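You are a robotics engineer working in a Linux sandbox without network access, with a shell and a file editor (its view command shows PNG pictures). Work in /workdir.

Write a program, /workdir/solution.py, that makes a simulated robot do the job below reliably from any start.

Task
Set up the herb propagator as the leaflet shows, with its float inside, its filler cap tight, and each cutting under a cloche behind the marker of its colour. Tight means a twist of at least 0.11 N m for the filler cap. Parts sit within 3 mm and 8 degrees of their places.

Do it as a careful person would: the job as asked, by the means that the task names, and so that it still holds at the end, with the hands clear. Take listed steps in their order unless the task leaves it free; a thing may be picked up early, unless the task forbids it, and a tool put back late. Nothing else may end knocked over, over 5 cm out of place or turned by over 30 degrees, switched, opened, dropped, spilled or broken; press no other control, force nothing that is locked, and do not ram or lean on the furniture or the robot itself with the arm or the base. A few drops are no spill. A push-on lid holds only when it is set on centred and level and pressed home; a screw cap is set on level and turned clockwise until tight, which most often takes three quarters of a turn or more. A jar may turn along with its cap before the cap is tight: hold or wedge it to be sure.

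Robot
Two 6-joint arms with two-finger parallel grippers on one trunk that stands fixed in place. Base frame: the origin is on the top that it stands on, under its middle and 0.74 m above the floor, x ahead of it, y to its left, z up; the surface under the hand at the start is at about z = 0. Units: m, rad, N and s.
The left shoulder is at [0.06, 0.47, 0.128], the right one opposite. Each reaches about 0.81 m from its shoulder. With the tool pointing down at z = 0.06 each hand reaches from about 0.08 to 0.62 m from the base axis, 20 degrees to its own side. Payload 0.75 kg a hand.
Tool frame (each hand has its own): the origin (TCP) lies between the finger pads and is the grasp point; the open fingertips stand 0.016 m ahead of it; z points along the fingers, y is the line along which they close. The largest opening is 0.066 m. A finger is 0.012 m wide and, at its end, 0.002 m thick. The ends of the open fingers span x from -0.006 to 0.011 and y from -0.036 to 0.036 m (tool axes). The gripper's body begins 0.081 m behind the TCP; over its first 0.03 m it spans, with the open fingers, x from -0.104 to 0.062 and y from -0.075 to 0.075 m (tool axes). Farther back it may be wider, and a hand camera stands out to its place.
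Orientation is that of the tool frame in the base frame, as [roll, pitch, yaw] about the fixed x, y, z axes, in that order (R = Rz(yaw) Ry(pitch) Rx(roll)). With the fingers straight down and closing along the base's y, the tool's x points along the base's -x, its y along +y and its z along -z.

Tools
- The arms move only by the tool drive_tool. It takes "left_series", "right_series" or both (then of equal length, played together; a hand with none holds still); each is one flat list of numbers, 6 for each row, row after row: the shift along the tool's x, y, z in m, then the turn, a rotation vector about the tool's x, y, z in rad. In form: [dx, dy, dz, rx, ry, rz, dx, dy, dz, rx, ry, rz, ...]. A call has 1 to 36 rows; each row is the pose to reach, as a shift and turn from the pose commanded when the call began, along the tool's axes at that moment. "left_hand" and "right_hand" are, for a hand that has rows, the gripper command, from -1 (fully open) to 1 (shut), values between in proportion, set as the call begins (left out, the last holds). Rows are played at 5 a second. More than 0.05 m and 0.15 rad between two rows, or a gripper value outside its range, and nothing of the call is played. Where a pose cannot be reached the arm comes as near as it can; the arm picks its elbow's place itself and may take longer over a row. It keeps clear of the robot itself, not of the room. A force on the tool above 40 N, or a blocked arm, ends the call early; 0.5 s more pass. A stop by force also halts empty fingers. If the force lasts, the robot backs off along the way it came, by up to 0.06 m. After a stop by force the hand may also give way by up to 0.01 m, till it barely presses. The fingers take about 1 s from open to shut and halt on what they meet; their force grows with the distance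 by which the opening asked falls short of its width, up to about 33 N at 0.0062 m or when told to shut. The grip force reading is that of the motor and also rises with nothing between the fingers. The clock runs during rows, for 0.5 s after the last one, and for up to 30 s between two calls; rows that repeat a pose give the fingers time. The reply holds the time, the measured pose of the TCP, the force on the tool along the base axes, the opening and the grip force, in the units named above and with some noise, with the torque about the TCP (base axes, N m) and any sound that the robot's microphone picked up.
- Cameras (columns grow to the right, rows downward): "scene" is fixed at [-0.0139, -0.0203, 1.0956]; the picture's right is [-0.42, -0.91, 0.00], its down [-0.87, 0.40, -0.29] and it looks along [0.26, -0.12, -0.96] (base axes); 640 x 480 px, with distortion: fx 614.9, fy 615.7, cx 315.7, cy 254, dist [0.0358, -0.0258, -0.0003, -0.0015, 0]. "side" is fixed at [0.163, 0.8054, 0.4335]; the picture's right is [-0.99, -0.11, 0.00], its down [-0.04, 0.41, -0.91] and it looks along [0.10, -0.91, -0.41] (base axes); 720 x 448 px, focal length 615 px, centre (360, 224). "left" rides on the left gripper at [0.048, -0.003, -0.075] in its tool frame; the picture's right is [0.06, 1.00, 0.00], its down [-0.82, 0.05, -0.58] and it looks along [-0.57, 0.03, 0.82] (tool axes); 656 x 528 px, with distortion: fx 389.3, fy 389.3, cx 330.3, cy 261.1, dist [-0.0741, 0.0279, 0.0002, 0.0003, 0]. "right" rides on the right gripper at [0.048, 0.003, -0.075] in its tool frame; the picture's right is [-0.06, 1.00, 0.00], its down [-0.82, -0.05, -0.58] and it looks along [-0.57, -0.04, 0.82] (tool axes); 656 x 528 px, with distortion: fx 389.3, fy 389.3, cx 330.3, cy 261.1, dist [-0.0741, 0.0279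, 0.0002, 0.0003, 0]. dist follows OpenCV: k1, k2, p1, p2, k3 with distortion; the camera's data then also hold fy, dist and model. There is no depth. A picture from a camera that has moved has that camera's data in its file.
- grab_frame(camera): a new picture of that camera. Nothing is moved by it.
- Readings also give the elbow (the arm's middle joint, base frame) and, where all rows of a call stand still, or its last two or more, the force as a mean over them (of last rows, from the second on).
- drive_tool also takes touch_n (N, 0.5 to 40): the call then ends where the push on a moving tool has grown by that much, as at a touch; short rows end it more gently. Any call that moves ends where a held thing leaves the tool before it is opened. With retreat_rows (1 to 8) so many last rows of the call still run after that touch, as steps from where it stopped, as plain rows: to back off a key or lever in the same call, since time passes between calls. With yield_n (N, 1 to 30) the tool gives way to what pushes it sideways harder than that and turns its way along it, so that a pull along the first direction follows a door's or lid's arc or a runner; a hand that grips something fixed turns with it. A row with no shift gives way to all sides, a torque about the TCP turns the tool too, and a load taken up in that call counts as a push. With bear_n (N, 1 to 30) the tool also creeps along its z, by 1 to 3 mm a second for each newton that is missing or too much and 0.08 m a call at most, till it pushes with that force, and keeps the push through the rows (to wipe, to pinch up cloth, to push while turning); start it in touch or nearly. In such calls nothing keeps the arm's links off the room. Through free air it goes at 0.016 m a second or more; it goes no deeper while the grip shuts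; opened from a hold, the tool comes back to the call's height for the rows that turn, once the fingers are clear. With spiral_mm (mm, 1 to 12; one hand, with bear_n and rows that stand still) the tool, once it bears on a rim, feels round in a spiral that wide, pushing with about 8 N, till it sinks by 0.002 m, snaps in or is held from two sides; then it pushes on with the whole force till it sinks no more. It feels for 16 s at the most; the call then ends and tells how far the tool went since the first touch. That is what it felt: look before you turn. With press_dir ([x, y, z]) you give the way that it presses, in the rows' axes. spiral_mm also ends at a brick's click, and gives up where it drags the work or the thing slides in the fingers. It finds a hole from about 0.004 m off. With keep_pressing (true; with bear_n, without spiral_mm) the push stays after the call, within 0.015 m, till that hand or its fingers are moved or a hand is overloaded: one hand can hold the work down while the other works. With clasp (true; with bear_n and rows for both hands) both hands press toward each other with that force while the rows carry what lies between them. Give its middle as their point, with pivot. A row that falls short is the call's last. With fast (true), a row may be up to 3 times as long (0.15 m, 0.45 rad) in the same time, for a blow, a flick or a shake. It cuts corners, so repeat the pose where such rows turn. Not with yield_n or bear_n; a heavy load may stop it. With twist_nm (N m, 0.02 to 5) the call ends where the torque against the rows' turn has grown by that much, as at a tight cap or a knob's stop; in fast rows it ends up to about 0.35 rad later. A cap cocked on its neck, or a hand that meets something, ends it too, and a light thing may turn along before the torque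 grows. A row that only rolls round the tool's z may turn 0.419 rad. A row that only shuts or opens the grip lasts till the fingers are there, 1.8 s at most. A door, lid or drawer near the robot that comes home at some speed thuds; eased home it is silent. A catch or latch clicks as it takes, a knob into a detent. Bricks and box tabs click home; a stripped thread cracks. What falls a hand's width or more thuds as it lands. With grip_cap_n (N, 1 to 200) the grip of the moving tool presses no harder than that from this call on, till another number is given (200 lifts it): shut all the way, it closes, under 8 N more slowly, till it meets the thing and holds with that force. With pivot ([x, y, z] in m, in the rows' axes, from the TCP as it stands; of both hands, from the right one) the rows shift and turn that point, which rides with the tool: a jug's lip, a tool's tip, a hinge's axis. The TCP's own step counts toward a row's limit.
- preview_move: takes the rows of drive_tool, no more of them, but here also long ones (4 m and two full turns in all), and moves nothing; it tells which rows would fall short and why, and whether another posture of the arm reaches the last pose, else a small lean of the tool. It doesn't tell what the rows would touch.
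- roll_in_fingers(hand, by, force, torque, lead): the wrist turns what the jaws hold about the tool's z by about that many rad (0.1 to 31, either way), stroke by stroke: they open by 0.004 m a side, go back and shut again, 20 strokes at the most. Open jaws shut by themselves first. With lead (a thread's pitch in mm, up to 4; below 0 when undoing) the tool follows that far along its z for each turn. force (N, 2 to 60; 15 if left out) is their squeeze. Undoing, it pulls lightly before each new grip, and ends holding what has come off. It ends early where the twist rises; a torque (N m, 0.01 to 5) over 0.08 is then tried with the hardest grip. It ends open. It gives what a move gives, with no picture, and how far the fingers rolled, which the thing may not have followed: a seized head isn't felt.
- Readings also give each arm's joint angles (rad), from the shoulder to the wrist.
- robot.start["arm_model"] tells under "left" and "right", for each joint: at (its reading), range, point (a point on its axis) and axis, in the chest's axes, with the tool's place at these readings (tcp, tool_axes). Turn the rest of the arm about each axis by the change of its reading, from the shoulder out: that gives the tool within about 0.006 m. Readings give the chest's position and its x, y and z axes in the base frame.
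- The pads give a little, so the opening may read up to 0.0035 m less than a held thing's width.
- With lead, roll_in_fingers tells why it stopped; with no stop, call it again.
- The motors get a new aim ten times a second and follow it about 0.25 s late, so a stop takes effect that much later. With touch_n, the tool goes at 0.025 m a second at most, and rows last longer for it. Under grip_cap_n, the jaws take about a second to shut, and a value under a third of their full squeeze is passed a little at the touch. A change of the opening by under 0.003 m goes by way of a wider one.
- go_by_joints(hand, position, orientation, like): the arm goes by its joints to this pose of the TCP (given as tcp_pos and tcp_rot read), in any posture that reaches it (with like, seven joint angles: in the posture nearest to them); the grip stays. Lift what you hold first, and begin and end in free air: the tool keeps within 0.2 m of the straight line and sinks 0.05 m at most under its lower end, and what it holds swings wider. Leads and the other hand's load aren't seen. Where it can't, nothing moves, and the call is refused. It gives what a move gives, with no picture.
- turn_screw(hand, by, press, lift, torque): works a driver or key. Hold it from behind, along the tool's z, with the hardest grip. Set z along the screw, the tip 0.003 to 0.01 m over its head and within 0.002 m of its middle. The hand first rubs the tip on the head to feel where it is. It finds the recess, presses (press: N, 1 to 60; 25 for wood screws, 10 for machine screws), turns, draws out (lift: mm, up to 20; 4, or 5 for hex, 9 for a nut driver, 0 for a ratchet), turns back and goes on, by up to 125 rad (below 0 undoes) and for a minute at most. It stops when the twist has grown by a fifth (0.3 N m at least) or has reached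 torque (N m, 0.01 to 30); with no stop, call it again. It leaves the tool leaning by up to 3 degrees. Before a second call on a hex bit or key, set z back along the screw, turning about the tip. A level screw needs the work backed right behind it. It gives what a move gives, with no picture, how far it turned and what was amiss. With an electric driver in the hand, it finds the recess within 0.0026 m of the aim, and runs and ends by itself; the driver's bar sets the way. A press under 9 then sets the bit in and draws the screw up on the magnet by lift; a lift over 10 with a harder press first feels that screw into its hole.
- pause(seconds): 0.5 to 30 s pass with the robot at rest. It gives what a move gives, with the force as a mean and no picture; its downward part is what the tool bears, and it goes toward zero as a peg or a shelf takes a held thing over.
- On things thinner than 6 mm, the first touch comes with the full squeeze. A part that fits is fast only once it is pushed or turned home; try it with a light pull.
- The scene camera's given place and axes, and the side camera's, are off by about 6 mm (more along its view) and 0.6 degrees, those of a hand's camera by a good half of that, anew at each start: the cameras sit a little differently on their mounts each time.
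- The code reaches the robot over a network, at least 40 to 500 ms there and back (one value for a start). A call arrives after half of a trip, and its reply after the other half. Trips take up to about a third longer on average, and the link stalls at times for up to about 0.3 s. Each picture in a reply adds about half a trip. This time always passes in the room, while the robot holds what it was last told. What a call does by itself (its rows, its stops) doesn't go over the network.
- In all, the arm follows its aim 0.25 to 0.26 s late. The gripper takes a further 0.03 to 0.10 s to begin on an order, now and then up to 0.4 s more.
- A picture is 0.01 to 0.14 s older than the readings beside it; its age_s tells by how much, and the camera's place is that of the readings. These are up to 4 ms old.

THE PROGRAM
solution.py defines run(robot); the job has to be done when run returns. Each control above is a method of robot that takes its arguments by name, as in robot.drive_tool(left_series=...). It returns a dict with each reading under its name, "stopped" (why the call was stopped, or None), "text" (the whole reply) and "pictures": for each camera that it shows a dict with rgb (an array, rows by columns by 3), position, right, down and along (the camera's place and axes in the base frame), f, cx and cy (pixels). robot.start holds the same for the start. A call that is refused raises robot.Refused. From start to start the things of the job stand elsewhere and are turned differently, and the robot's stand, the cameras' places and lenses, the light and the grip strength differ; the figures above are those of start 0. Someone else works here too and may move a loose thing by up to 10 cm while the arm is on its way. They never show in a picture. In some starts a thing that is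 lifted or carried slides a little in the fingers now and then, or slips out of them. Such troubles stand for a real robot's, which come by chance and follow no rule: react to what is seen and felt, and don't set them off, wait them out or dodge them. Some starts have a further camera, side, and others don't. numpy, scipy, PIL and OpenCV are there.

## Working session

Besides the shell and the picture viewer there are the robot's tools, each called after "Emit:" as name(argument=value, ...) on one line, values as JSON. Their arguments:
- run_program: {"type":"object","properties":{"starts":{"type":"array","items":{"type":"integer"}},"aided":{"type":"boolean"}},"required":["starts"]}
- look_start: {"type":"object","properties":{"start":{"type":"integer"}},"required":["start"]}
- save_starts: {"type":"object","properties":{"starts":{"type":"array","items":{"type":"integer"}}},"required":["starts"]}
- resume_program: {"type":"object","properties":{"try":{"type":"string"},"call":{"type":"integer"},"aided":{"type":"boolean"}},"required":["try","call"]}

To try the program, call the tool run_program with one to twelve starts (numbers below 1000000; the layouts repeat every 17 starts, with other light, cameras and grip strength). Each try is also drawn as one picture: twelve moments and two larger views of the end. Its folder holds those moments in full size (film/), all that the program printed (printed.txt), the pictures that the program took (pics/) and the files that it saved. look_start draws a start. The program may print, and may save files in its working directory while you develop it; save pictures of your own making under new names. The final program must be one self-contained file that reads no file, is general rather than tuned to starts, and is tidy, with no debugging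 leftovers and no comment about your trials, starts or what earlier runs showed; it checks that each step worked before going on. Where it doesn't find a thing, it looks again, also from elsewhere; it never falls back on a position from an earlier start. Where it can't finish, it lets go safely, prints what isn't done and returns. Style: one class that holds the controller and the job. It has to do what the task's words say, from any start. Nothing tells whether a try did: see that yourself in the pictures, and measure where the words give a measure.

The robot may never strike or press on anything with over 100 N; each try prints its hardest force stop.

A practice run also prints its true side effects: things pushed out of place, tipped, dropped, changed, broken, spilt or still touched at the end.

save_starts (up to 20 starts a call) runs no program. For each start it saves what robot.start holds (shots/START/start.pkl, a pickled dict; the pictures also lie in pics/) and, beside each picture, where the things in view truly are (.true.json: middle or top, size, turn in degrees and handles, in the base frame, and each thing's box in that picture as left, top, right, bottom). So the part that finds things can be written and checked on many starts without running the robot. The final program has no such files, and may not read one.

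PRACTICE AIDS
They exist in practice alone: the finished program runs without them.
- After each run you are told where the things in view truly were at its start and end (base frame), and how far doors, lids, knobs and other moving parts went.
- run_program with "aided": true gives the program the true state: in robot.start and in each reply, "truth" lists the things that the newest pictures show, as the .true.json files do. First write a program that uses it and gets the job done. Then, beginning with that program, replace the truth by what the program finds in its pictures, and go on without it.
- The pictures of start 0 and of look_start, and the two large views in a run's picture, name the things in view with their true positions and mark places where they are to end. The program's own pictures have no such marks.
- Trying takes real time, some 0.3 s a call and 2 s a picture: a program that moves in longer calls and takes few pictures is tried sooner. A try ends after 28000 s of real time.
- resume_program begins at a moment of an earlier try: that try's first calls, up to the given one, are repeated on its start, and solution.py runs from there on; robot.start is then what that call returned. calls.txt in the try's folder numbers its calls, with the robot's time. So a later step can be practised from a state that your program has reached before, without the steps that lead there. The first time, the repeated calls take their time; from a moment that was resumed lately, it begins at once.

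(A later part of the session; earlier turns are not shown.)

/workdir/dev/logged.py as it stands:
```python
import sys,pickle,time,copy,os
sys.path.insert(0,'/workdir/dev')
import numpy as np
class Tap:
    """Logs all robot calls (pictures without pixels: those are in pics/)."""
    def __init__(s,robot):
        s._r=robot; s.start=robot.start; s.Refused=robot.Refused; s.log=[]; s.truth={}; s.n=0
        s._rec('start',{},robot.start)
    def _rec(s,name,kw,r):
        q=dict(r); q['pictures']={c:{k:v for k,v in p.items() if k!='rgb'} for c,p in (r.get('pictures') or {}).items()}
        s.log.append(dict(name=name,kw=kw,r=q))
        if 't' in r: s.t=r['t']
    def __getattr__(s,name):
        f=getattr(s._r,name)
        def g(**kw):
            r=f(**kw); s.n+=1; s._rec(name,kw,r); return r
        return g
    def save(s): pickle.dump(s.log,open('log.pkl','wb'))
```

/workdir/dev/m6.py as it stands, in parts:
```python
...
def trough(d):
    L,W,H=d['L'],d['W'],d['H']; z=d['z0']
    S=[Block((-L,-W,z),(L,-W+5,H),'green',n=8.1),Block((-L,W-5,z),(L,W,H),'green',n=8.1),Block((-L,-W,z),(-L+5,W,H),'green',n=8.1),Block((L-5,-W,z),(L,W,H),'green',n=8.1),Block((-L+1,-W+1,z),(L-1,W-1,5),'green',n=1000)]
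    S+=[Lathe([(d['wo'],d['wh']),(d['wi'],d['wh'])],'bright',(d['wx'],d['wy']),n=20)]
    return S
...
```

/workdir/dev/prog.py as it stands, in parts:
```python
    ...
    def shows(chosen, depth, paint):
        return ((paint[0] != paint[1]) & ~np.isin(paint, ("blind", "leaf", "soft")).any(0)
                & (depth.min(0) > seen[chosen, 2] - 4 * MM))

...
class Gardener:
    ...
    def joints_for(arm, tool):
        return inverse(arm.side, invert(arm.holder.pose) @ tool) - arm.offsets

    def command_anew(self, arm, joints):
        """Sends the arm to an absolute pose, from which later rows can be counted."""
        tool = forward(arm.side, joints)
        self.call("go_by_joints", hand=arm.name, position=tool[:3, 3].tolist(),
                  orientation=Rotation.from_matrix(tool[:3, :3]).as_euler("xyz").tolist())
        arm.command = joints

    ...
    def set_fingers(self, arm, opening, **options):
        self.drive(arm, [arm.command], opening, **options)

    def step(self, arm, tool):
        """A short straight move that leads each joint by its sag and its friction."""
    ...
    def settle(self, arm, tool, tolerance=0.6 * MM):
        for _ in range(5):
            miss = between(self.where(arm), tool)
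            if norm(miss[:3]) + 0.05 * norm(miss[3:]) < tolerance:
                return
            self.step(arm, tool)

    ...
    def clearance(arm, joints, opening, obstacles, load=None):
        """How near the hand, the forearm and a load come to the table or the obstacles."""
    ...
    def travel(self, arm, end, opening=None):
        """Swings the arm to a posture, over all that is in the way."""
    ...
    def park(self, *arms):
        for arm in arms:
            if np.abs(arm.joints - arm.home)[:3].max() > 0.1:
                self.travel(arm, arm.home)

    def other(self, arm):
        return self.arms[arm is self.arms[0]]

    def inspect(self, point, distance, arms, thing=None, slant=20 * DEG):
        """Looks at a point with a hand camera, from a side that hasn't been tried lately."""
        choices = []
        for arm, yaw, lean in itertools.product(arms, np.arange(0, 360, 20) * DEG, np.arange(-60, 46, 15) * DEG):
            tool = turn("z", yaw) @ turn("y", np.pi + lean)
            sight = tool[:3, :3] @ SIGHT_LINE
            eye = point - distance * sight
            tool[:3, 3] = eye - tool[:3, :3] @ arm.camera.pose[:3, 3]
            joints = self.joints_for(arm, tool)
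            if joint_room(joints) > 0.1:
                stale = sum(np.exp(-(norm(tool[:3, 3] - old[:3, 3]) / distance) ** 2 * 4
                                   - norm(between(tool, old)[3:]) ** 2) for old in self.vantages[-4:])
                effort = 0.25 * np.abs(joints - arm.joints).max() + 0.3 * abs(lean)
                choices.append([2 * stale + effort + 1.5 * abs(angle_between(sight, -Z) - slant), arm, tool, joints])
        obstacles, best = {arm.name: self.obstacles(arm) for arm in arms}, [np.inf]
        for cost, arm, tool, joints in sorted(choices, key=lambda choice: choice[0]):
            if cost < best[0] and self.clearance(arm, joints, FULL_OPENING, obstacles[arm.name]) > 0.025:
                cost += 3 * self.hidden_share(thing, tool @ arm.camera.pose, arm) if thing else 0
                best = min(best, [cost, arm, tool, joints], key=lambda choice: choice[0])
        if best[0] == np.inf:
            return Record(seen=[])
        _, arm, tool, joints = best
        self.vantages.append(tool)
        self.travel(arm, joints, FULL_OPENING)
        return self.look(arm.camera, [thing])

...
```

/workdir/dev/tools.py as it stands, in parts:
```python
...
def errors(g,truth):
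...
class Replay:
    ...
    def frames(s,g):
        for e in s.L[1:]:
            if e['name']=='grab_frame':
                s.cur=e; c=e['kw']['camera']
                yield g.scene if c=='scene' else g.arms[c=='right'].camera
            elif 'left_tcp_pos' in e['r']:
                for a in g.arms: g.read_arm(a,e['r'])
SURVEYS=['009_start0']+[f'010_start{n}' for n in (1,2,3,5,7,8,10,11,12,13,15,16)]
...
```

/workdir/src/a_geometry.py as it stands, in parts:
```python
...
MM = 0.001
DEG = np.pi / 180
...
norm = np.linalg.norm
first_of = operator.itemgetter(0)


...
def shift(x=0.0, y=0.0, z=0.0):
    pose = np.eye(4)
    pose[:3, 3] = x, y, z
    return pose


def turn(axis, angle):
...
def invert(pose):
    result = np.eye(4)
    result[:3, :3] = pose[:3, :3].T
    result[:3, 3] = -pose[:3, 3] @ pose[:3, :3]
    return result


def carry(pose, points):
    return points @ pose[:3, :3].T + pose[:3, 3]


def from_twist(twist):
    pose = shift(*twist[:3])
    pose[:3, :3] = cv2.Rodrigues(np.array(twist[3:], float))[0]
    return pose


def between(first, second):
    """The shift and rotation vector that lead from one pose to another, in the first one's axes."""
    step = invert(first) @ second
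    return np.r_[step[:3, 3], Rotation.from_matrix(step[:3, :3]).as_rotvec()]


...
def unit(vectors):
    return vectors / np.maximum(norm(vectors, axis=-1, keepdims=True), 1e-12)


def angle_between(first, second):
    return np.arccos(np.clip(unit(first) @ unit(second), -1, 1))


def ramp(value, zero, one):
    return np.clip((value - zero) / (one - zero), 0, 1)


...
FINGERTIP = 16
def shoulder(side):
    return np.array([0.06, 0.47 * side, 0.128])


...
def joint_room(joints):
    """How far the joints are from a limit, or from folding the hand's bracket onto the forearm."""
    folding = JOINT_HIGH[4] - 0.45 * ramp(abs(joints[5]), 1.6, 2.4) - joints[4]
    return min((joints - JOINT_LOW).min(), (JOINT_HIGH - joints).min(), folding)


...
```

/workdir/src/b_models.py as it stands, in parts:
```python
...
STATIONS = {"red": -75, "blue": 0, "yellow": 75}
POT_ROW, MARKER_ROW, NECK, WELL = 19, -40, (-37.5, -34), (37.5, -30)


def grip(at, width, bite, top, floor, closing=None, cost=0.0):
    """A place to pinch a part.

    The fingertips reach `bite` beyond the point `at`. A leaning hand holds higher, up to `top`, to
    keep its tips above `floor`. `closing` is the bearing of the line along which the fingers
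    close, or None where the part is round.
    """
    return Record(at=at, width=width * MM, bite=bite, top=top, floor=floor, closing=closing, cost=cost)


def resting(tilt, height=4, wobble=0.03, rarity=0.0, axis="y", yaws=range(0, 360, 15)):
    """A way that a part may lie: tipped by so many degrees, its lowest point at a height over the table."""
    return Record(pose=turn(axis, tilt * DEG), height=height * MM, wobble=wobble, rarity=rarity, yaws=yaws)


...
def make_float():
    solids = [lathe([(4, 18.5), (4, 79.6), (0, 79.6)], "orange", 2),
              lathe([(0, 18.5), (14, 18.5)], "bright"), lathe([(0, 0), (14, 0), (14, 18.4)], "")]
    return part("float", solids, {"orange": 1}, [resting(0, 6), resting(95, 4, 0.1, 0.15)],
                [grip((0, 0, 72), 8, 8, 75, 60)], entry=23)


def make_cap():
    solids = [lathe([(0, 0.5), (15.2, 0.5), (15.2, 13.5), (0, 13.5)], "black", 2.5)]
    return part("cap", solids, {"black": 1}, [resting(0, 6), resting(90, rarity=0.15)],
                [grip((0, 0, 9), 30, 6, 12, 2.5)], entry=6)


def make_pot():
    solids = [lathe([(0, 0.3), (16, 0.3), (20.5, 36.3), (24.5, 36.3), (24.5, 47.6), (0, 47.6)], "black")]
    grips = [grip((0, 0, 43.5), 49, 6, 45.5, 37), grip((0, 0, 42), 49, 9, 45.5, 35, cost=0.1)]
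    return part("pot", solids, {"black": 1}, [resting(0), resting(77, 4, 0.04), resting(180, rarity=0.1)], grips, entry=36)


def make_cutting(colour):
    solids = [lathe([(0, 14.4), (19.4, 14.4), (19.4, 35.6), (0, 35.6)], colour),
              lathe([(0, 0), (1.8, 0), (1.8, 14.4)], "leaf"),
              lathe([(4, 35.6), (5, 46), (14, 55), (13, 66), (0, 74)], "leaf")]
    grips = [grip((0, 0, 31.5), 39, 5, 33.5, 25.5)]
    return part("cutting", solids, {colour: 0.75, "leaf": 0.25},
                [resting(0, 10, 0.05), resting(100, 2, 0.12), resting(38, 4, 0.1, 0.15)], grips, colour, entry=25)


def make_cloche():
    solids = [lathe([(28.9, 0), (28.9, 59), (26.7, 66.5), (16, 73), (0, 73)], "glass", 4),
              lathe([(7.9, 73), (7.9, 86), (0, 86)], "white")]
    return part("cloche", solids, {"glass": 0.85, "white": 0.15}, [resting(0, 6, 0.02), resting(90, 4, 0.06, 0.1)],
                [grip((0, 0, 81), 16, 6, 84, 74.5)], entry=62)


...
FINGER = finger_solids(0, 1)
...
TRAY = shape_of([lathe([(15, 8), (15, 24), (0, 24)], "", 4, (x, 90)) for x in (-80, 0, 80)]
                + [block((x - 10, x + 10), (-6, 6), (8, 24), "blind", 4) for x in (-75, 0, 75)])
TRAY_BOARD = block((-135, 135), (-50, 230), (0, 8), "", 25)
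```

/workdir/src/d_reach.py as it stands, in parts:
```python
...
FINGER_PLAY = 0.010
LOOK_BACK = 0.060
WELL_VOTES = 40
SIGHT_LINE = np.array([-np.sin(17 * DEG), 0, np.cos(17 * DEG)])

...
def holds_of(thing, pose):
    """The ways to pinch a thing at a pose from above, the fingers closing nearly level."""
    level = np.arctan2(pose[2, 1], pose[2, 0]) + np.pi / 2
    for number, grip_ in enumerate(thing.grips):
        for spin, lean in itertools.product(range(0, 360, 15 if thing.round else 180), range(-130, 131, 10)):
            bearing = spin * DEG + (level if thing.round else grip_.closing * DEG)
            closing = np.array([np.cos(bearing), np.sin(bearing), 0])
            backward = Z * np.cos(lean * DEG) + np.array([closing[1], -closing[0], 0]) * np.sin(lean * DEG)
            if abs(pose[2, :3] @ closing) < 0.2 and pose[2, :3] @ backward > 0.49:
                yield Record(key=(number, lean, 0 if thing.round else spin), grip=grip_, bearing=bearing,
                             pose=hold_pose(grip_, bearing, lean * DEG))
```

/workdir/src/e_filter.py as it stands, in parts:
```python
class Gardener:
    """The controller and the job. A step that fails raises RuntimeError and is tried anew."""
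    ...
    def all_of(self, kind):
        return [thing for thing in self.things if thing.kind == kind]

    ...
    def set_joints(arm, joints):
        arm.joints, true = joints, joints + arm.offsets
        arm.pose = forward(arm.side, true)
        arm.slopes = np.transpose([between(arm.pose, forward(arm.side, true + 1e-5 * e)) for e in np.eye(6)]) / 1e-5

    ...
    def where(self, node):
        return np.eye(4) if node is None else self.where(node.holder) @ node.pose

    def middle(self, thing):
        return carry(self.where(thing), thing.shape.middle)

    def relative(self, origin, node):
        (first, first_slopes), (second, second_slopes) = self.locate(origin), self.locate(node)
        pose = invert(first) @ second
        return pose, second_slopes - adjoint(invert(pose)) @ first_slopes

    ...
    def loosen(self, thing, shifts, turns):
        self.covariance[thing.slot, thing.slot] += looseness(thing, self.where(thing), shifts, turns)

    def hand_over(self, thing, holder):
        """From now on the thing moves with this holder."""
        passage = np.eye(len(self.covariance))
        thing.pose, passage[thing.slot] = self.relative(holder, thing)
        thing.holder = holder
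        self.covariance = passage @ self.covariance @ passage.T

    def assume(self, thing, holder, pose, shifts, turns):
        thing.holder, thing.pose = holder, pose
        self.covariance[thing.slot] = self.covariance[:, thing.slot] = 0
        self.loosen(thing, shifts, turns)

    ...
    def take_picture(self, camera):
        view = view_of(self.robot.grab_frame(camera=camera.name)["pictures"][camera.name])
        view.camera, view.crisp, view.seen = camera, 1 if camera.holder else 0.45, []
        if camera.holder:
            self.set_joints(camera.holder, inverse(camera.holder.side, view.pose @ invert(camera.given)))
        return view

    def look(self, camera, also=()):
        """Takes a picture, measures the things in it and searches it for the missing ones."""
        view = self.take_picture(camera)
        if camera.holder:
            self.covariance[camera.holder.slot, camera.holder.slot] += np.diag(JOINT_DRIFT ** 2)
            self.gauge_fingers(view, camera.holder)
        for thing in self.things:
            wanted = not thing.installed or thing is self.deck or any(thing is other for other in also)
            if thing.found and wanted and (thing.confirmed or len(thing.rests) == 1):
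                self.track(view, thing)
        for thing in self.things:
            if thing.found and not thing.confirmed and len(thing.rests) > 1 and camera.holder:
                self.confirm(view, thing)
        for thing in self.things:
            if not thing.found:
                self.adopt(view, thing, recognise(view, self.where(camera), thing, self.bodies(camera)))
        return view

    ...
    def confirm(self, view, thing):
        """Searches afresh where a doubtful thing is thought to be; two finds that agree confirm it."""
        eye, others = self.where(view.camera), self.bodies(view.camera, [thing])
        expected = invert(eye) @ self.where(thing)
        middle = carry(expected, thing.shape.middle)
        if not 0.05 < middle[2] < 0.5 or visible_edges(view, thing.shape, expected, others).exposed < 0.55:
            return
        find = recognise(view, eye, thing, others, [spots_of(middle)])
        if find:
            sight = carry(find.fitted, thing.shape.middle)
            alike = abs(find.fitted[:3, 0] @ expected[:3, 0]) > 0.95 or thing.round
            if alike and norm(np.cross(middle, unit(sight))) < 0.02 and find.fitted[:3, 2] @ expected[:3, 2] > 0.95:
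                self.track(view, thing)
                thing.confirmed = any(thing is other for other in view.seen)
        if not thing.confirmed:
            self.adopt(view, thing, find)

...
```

```bash
cd /workdir && cat > src/g_plan.py <<'E'
    # ------------------------------------------------------------ planning

    def seats(self, thing):
        """What a part is to sit on, and its poses there, each with a cost."""
        if thing.kind == "float":
            return self.trough, [(shift(*np.r_[WELL, 5] * MM), 0)]
        if thing.kind == "deck":
            return self.trough, [(shift(z=DECK_TOP), 0)]
        if thing.kind == "cap":
            return self.deck, [(shift(*np.r_[NECK, CAP_LOOSE] * MM), 0)]
        if thing.kind == "marker":
            seat = shift(STATIONS[thing.colour] * MM, MARKER_ROW * MM)
            return self.deck, [(seat, 0), (seat @ turn("z", np.pi), 1.5)]
        taken = [other.pose[0, 3] for other in self.all_of(thing.kind) if other.installed]
        free = [x * MM for colour, x in STATIONS.items()
                if thing.colour in (None, colour) and all(abs(x * MM - other) > 0.03 for other in taken)]
        depth = {"pot": 36.3, "cutting": 13, "cloche": 0}[thing.kind]
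        return self.deck, [(shift(x, POT_ROW * MM, -depth * MM), 0) for x in free]

    def stances(self, thing, pose, rise):
        """The cheapest stance for each arm and kind of hold in which a thing at a pose is held and lifted."""
        built = [other for other in self.things if other.installed and other is not thing]
        loose = self.obstacles(self.arms[0], [thing, *built, *self.arms])
        firm = np.vstack([carry(pose, thing.shape.skin)] + [carry(self.where(one), one.shape.skin) for one in built])
        local, obstacles = carry(invert(pose), firm), []
        for grip_ in thing.grips:
            away = norm(local - np.array(grip_.at) * MM, axis=1)
            touchable = (away < grip_.width / 2 + 0.012) | ((away < 0.06) & (local[:, 2] < grip_.floor * MM))
            obstacles.append(np.vstack([loose, firm[~touchable]]))
        floor, options = carry(pose, thing.shape.skin)[:, 2].min(), []
        for hold, arm in itertools.product(holds_of(thing, pose), self.arms):
            tool = pose @ hold.pose
            postures = [self.joints_for(arm, tool)]
            if joint_room(postures[0]) < 0.06 or carry(tool, FINGER[0].hull)[:, 2].min() < floor:
                continue
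            postures += [self.joints_for(arm, tool @ shift(z=-LOOK_BACK)), self.joints_for(arm, shift(z=rise) @ tool)]
            room = min(map(joint_room, postures))
            if room >= 0.06:
                cost = (hold.grip.cost / 2 + 0.8 * angle_between(tool[:3, 2], -Z) ** 2 + ramp(room, 0.35, 0.06)
                        + 0.03 * abs(postures[0][5]))
                options.append(Record(cost=cost, arm=arm, hold=hold, pose=pose, postures=postures))
        best = {}
        for option in sorted(options, key=cost_of):
            key = option.arm.name, *option.hold.key
            if key in best and best[key].cost <= option.cost:
                continue
            gap = min(self.clearance(option.arm, joints, option.hold.grip.width + FINGER_PLAY, obstacles[key[1]])
                      for joints in option.postures[:2])
            option.cost += 2.5 * ramp(gap, 0.02, MM) ** 2
            if gap > MM:
                best[key] = min(option, best.get(key, option), key=cost_of)
        return best

    @staticmethod
    def carries(thing, picks, places, support=None, extra=0.0):
        """The ways to take a thing in one of some stances and to put it down in one of the others."""
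        for key in picks.keys() & places.keys():
            pick, place = picks[key], places[key]
            yield Record(cost=pick.cost + place.cost + extra, thing=thing, arm=pick.arm, hold=pick.hold,
                         support=support, goal=place.pose @ turn("z", place.hold.bearing - pick.hold.bearing))

    def free_spots(self, thing):
        """Open places on the bare table, the handiest first."""
        others = self.obstacles(self.arms[0], [thing, *self.arms])
        spots = np.array(list(itertools.product(np.arange(0.08, 0.58, 0.02), np.arange(-0.56, 0.57, 0.02))))
        room = cKDTree(others[others[:, 2] < 0.15, :2]).query(spots)[0]
        usable = (room > thing.shape.radius + 0.02) & (cKDTree(self.boards[:, :2]).query(spots)[0] > 0.055)
        reach = norm(np.abs(spots) - shoulder(1)[:2], axis=1)
        merit = 6 * np.minimum(room, 0.13) - 2 * np.abs(reach - 0.35) - 0.5 * norm(spots - self.middle(thing)[:2], axis=1)
        while usable.any():
            spot = spots[np.argmax(np.where(usable, merit, -np.inf))]
            usable &= norm(spots - spot, axis=1) > 0.12
            yield spot

    def plan(self, things):
        """The best next carry for one of the things: into its seat or, failing that, to where it can be regripped."""
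        plans, known, ends = [], {}, []
        for thing in things:
            support, seats = self.seats(thing)
            if thing.name not in known:
                known[thing.name] = [(self.stances(thing, self.where(support) @ seat, thing.entry + HOVER), cost)
                                     for seat, cost in seats[:1 if thing.round else 2]]
            picks = self.stances(thing, self.where(thing), self.lift_of(thing))
            ends.append((thing, picks))
            for places, cost in known[thing.name]:
                plans += self.carries(thing, picks, places, support, cost)
        for thing, picks in ends:
            for spot in itertools.islice(self.free_spots(thing), 8):
                if min(map(cost_of, plans), default=np.inf) < min(map(cost_of, picks.values()), default=np.inf) + 4:
                    break
                for rest in (rest for rest in thing.rests if rest.steady):
                    for yaw in rest.yaws[::2]:
                        pose = shift(*spot, -rest.height) @ turn("z", yaw * DEG) @ rest.pose
                        midway = self.stances(thing, pose, 0.03)
                        onward = [carry_.cost for places, cost in known[thing.name]
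                                  for carry_ in self.carries(thing, midway, places, extra=cost)]
                        if onward:
                            plans += self.carries(thing, picks, midway, extra=min(onward) + 1.5)
        if not plans:
            raise RuntimeError(f"no hand can bring the {things[0].name} to its place")
        return min(plans, key=cost_of)

    @staticmethod
    def lift_of(thing):
        return max(0.03, thing.entry + 0.01 if thing.holder else 0)

E
cat > src/h_job.py <<'E'
    # ------------------------------------------------------------ handling

    def advance(self, arm, goal):
        """Feels its way to a pose in short steps; gives the distance that is left where it is held up."""
        way = goal[:3, 3] - self.where(arm)[:3, 3]
        left, way, stalls = norm(way), unit(way), 0
        while left > 0.7 * MM and stalls < 2:
            stride = min(left, 4.5 * MM)
            self.step(arm, shift(*way * (stride - left)) @ goal)
            gain = left - way @ (goal[:3, 3] - self.where(arm)[:3, 3])
            left, stalls = left - gain, stalls + 1 if gain < 0.3 * stride else 0
        return left

    def close_in(self, arm, thing, hold):
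        """Brings the open fingers round a thing, checking on the way that it is still there."""
        self.park(self.other(arm))
        planned = self.middle(thing)
        self.travel(arm, self.joints_for(arm, self.where(thing) @ hold.pose @ shift(z=-LOOK_BACK)),
                    hold.grip.width + FINGER_PLAY)
        for _ in range(2):
            self.look(arm.camera, thing)
            if not thing.confirmed or norm(self.middle(thing) - planned) > 8 * MM:
                raise RuntimeError(f"the {thing.name} isn't where it was")
            self.settle(arm, self.where(thing) @ hold.pose @ shift(z=-0.024), MM)
        if self.advance(arm, self.where(thing) @ hold.pose) > 3 * MM:
            thing.confirmed = False
            raise RuntimeError(f"the fingers met something on their way to the {thing.name}")

    def fetch(self, plan):
        arm, thing, grip_ = plan.arm, plan.thing, plan.hold.grip
        self.close_in(arm, thing, plan.hold)
        self.set_fingers(arm, 0, grip_cap_n=SQUEEZE.get(thing.kind, 18))
        if not -4 * MM < arm.opening - grip_.width < 3 * MM:
            thing.confirmed = False
            raise RuntimeError(f"the fingers closed to {arm.opening / MM:.1f} mm on the {thing.name}")
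        lift, thing.taken_from = self.lift_of(thing), self.where(thing)
        held = invert(self.where(arm)) @ self.where(thing)
        pinch = carry(held, plan.hold.pose[:3, 3] + plan.hold.pose[:3, 2] * (FINGERTIP - grip_.bite) * MM)
        squared = from_twist(np.r_[pinch * (1, 0, 1), np.cross(held[:3, :3] @ plan.hold.pose[:3, 1], Y)])
        self.assume(thing, arm, squared @ shift(*-pinch) @ held, MM, 0.025)
        arm.load, arm.grasp = thing, arm.opening
        self.step(arm, shift(z=lift) @ self.where(arm))

    def check_load(self, arm):
        """Makes sure that the load is still in the fingers and measures how it sits there."""
        thing = arm.load
        if arm.opening < 0.6 * arm.grasp:
            raise RuntimeError(f"the {thing.name} slipped out of the fingers")
        self.look(arm.camera, thing)

    def deliver(self, arm, support, goal):
        """Lowers the load to a pose, which goes with its support's, and lets go of it."""
        thing, seat = arm.load, invert(self.where(support)) @ goal
        entry = thing.entry if support else 0.012

        def above(height):
            return shift(z=height) @ self.where(support) @ seat @ invert(thing.pose)

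        self.travel(arm, self.joints_for(arm, above(entry + HOVER)))
        for _ in range(3):
            for _ in range(2):
                self.check_load(arm)
                self.settle(arm, above(entry + 5 * MM))
            if self.advance(arm, above(-1.5 * MM)) < 5 * MM or not support:
                break
            self.step(arm, above(entry + HOVER))
            self.loosen(thing, 2 * MM, 0.05)
        else:
            raise RuntimeError(f"the {thing.name} doesn't go into its place")
        self.hand_over(thing, support)
        self.loosen(thing, 1.5 * MM, min(0.05, 2 * MM / thing.shape.radius))
        self.let_go(arm)

    def let_go(self, arm):
        arm.load = None
        self.set_fingers(arm, arm.opening + FINGER_PLAY)
        self.back_off(arm)

    def back_off(self, arm):
        for distance in (LOOK_BACK, LOOK_BACK / 2):
            tool = self.where(arm) @ shift(z=-distance)
            if joint_room(self.joints_for(arm, tool)) > 0:
                return self.step(arm, tool)

    def misfit(self, thing):
        """How far a part is from its seat, as a share of what is allowed."""
        support, seats = self.seats(thing)
        pose = self.relative(support, thing)[0]
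        return min(max(norm(carry(pose, thing.shape.middle) - carry(seat, thing.shape.middle)) / (3 * MM),
                       (angle_between(pose[:3, 2], Z) if thing.round else norm(between(seat, pose)[3:])) / (8 * DEG))
                   for seat, _ in seats)

    def verify(self, thing, arm):
        """Measures a part in its seat, from further sides while there is doubt."""
        sightings = self.look(arm.camera, thing).shows(thing)
        for _ in range(3):
            if sightings >= 2 and not 0.6 < self.misfit(thing) < 1.2:
                break
            view = self.inspect(self.middle(thing), 0.13 + thing.shape.radius, [arm], thing, 35 * DEG)
            sightings += view.shows(thing)
        if not sightings:
            self.lose(thing)
            raise RuntimeError(f"the {thing.name} doesn't show in its place")
        if self.misfit(thing) > 0.85:
            raise RuntimeError(f"the {thing.name} doesn't sit right")
        thing.installed = True

    def lose(self, thing):
        self.hand_over(thing, None)
        thing.found = thing.confirmed = thing.installed = False

    def recover(self):
        """After a mishap: puts back what is still held and gets the hands clear."""
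        for arm in self.arms:
            if arm.load and arm.opening < 0.6 * arm.grasp:
                self.lose(arm.load)
                arm.load = None
            if arm.load:
                self.deliver(arm, None, arm.load.taken_from)
            elif self.where(arm)[2, 3] < 0.2:
                self.let_go(arm)

    # ------------------------------------------------------------ the job

    def nearest_arm(self, point):
        arm = min(self.arms, key=lambda arm: norm(point - shoulder(arm.side)))
        self.park(self.other(arm))
        return arm

    def survey(self, needed):
        """Looks about until the needed things, and all that are in doubt, have been seen twice alike."""
        places, tries = [None, *SEARCH_SPOTS, None], []
        while True:
            doubtful = [thing for thing in self.things if thing.found and not thing.confirmed
                        and thing.kind != "leaflet" and tries.count(id(thing)) < 4]
            if doubtful:
                thing = min(doubtful, key=lambda thing: (thing is not self.trough, -self.middle(thing)[1]))
                tries.append(id(thing))
                point = self.middle(thing)
                self.inspect(point, 0.2 + thing.shape.radius, [self.nearest_arm(point)], thing)
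            elif all(thing.found for thing in needed) or not places:
                return
            elif (place := places.pop(0)) is None:
                self.park(*self.arms)
                self.look(self.scene)
            else:
                self.inspect(np.r_[place, 0.02], 0.34, [self.nearest_arm(np.r_[place, 0])])

    def study(self, arm, thing, count):
        """Looks at a large part from several sides, which pins down both the part and the arm's errors."""
        self.park(self.other(arm))
        for number in range(count):
            self.inspect(self.middle(thing), 0.26, [arm], thing, (15 + number % 2 * 15) * DEG)

    def note_boards(self):
        """Enters the holders of the markers and cuttings as obstacles, and both boards as uneven ground."""
        self.boards = np.vstack([carry(self.where(thing), thing.shape.skin) for thing in self.things
                                 if thing.found and thing.kind in ("deck", "float", "cloche", "cap")])
        markers = [marker for marker in self.all_of("marker") if marker.found and marker.pose[2, 2] > 0.9]
        behind = np.median([self.middle(cutting) for cutting in self.all_of("cutting")], axis=0)
        for marker in markers:
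            if carry(invert(marker.pose), behind)[1] < 0:
                self.assume(marker, None, marker.pose @ turn("z", np.pi), 2 * MM, 0.03)
        if len(markers) == 3:
            row = sorted((marker.pose[:3, 3] for marker in markers), key=lambda foot: foot @ markers[0].pose[:3, 0])
            tray = shift(*row[1][:2]) @ turn("z", np.arctan2(*(row[2] - row[0])[1::-1]))
            self.fixtures.append((TRAY, tray))
            self.boards = np.vstack([self.boards, carry(tray, TRAY_BOARD.skin)])

    def install(self, kind):
        """Carries the parts of a kind to their places, trying anew where something goes amiss."""
        for _ in range(5 + 3 * len(self.all_of(kind))):
            waiting = [thing for thing in self.all_of(kind) if not thing.installed]
            if not waiting:
                return
            try:
                self.survey(waiting)
                if not any(thing.found for thing in waiting):
                    break
                plan = self.plan([thing for thing in waiting if thing.found])
                self.fetch(plan)
                self.deliver(plan.arm, plan.support, plan.goal)
                if plan.support:
                    self.verify(plan.thing, plan.arm)
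                else:
                    plan.thing.confirmed = False
            except (RuntimeError, self.robot.Refused) as trouble:
                print(f"Trying again: {trouble}.")
                self.recover()
        if not all(thing.installed for thing in self.all_of(kind)):
            raise RuntimeError(f"a {kind} could not be put in its place")

    def assemble(self):
        for arm in self.arms:
            self.command_anew(arm, arm.home)
        self.survey(self.things)
        self.note_boards()
        self.trough.installed = True
        near = self.nearest_arm(self.middle(self.deck))
        self.study(near, self.deck, 3)
        self.study(near, self.trough, 2)
        self.install("float")
        self.install("deck")
        self.hand_over(self.deck, None)
        self.hand_over(self.trough, self.deck)
        self.study(self.other(near), self.deck, 4)
        for kind in ("cap", "pot", "cutting", "cloche", "marker"):
            self.install(kind)

    def work(self):
        try:
            self.assemble()
        except (RuntimeError, self.robot.Refused) as trouble:
            print(f"Stopping: {trouble}.")
        self.park(*self.arms)


def run(robot):
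    Gardener(robot).work()
E
python3 - <<'E'
p='/workdir/src/d_reach.py'; s=open(p).read()
s=s.replace("WELL_VOTES = 40\n","""HOVER = 0.018
WELL_VOTES = 40
SQUEEZE = {"deck": 40}
SEARCH_SPOTS = [(0.3, -0.3), (0.15, -0.15), (0.48, -0.25), (0.45, -0.48), (0.24, -0.5), (0.36, -0.05),
                (0.18, 0.1), (0.25, 0.32), (0.42, 0.25), (0.4, 0.48)]
""")
s=s.replace("range(-130, 131, 10)","range(-grip_.steepest, grip_.steepest + 1, 10)")
open(p,'w').write(s)
p='/workdir/src/b_models.py'; s=open(p).read()
s=s.replace("closing=None, cost=0.0):","closing=None, cost=0.0, steepest=130):").replace("closing=closing, cost=cost)","closing=closing, cost=cost,\n                  steepest=steepest)")
s=s.replace("16, 6, 84, 74.5)]","16, 6, 84, 74.5, steepest=60)]")
s=s.replace('rarity=0.0, axis="y", yaws=range(0, 360, 15)):','rarity=0.0, axis="y", yaws=range(0, 360, 15), steady=False):').replace("rarity=rarity, yaws=yaws)","rarity=rarity, yaws=yaws,\n                  steady=steady)")
s=s.replace("[resting(0, 6), resting(95","[resting(0, 6, steady=True), resting(95").replace("[resting(0, 6), resting(90, rarity","[resting(0, 6, steady=True), resting(90, rarity")
s=s.replace("[resting(0), resting(77, 4, 0.04),","[resting(0, steady=True), resting(77, 4, 0.04, steady=True),").replace("resting(100, 2, 0.12)","resting(100, 2, 0.12, steady=True)").replace("resting(0, 6, 0.02)","resting(0, 6, 0.02, steady=True)")
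s=s.replace("(-37.5, -34), (37.5, -30)\n","(-37.5, -34), (37.5, -30)\nDECK_TOP, CAP_LOOSE = 0.068, 12\n").replace("entry=6)","entry=8)")
open(p,'w').write(s)
p='/workdir/src/a_geometry.py'; s=open(p).read()
s=s.replace("first_of = operator.itemgetter(0)\n",'first_of, cost_of = operator.itemgetter(0), operator.attrgetter("cost")\n')
open(p,'w').write(s)
p='/workdir/src/e_filter.py'; s=open(p).read()
s=s.replace("def look(self, camera, also=()):","def look(self, camera, subject=None):").replace("any(thing is other for other in also)","thing is subject")
s=s.replace("1 if camera.holder else 0.45, []\n","1 if camera.holder else 0.45, []\n        view.shows = lambda thing: any(thing is other for other in view.seen)\n").replace("thing.confirmed = any(thing is other for other in view.seen)","thing.confirmed = view.shows(thing)")
open(p,'w').write(s)
p='/workdir/src/f_motion.py'; s=open(p).read()
s=s.replace("return Record(seen=[])","return Record(shows=lambda _: False)").replace("self.look(arm.camera, [thing])","self.look(arm.camera, thing)")
open(p,'w').write(s)
E
./build.sh
cat > dev/t_plan.py <<'E'
from tools import *
import multiprocessing as mp, os
def world(n):
    f=f'/workdir/tmp/world{n}.pkl'
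    run=[r for r in SURVEYS if r.endswith(f'start{n}')][0]; r=Replay(run); g=Gardener(r)
    if not os.path.exists(f):
        keep={}
        for cam in r.frames(g):
            g.look(cam)
            for i,t in enumerate(g.things):
                if t.found: keep[i]=g.where(t)
        pickle.dump(keep,open(f,'wb')); g=Gardener(r)
    for i,P in pickle.load(open(f,'rb')).items():
        t=g.things[i]; g.assume(t,None,P,MM,.01); t.found=t.confirmed=True
    for a in g.arms: g.set_joints(a,a.home)
    g.note_boards(); g.trough.installed=True
    return g
def simulate(g):
    out=[]
    for kind in ('float','deck','cap','pot','cutting','cloche','marker'):
        for _ in range(7):
            W=[t for t in g.all_of(kind) if not t.installed]
            if not W: break
            try: p=g.plan(W)
            except RuntimeError as e:
                t=W[0]; out.append(f'!!{t.name}'); s,seats=g.seats(t); g.assume(t,s,seats[0][0],MM,.01); t.installed=True; continue
            out.append(f"{p.thing.name[:2] if p.thing.colour else ''}{kind[:3]}:{p.arm.name[0]}{p.hold.key[0] or ''}/{p.hold.key[1]}={p.cost:.1f}{'' if p.support else '>T'}")
            g.assume(p.thing,p.support,invert(g.where(p.support))@p.goal,MM,.01); p.thing.installed=p.support is not None
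    return out
def one(n):
    g=world(n); t0=time.time(); out=simulate(g)
    return f'{n} {time.time()-t0:.0f}s '+' '.join(o for o in out if '!' in o or '>' in o or float(o.split('=')[1])>1.0)
if __name__=='__main__':
    with mp.Pool(2) as p:
        for x in p.imap(one,[int(a) for a in sys.argv[1:]] or [int(r.split('start')[1]) for r in SURVEYS]): print(x,flush=True)
E
cd dev; export OMP_NUM_THREADS=1 OPENBLAS_NUM_THREADS=1; timeout 570 python3 t_plan.py 2>&1 | tail -15
```

```text
0 25s dec:l1/-10=5.6 pot:r/30=1.7 pot:r/-40=1.9 yecut:r/130=5.0>T yecut:r/50=2.3
1 26s 
2 19s pot:r/-40=2.4 pot:l/60=2.1 yecut:l/40=1.9 recut:r/40=2.0
3 21s 
5 31s pot:r/-90=3.6>T pot:r/30=1.9 pot:r/-90=2.9>T pot:r/30=1.2 !!yellow cutting
7 24s pot:r/-40=1.6 yemar:r/-10=3.0
8 25s recut:r/-100=3.6>T recut:l/-60=2.1 remar:r1/40=1.7
10 25s yemar:r1/-10=1.3 blmar:r1/-10=1.9 remar:r1/20=1.9
11 22s recut:r/-30=2.2 remar:r1/50=1.9
12 26s !!yellow cutting remar:r1/30=1.1
13 22s pot:l/40=1.5 blmar:r1/-20=2.5 yemar:r1/-20=2.5 remar:r1/-20=2.8
15 22s recut:r/60=2.3 blmar:r1/0=1.5 yemar:r1/20=1.8
16 25s pot:r/-40=1.2 pot:r/-90=2.5>T blmar:r1/-10=1.3 remar:r1/20=2.5
```

```bash
cd /workdir; ls; wc -l src/*; cat build.sh; cat solution.py
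```

```text
build.sh
dev
pics
runs
shots
solution.py
src
start0
tmp
  260 src/a_geometry.py
  156 src/b_models.py
  308 src/c_vision.py
   47 src/d_reach.py
  219 src/e_filter.py
  148 src/f_motion.py
  106 src/g_plan.py
  219 src/h_job.py
 1463 total
#!/bin/bash
cd /workdir && cat src/?_*.py > dev/prog.py
import sys; sys.path.insert(0,'/workdir/dev')
from prog import *
from logged import Tap
class G(Gardener):
    def look(s,camera,also=()):
        return s.take_picture(camera)
def run(robot):
    robot=Tap(robot); g=G(robot)
    lf=g.things[0]; g.assume(lf,None,shift(.45,0,0),0,0); lf.found=True
    for a in g.arms: g.command_anew(a,a.home)
    g.look(g.scene)
    L,R=g.arms
    for a,pts in ((L,[(.25,.05),(.38,.25),(.25,.25)]),(R,[(.25,-.02),(.15,-.2),(.3,-.33),(.5,-.25),(.45,-.48),(.22,-.5)])):
        for p in pts: g.inspect(np.r_[p,0.02],0.34,[a])
        g.park(a)
    robot.save()
```

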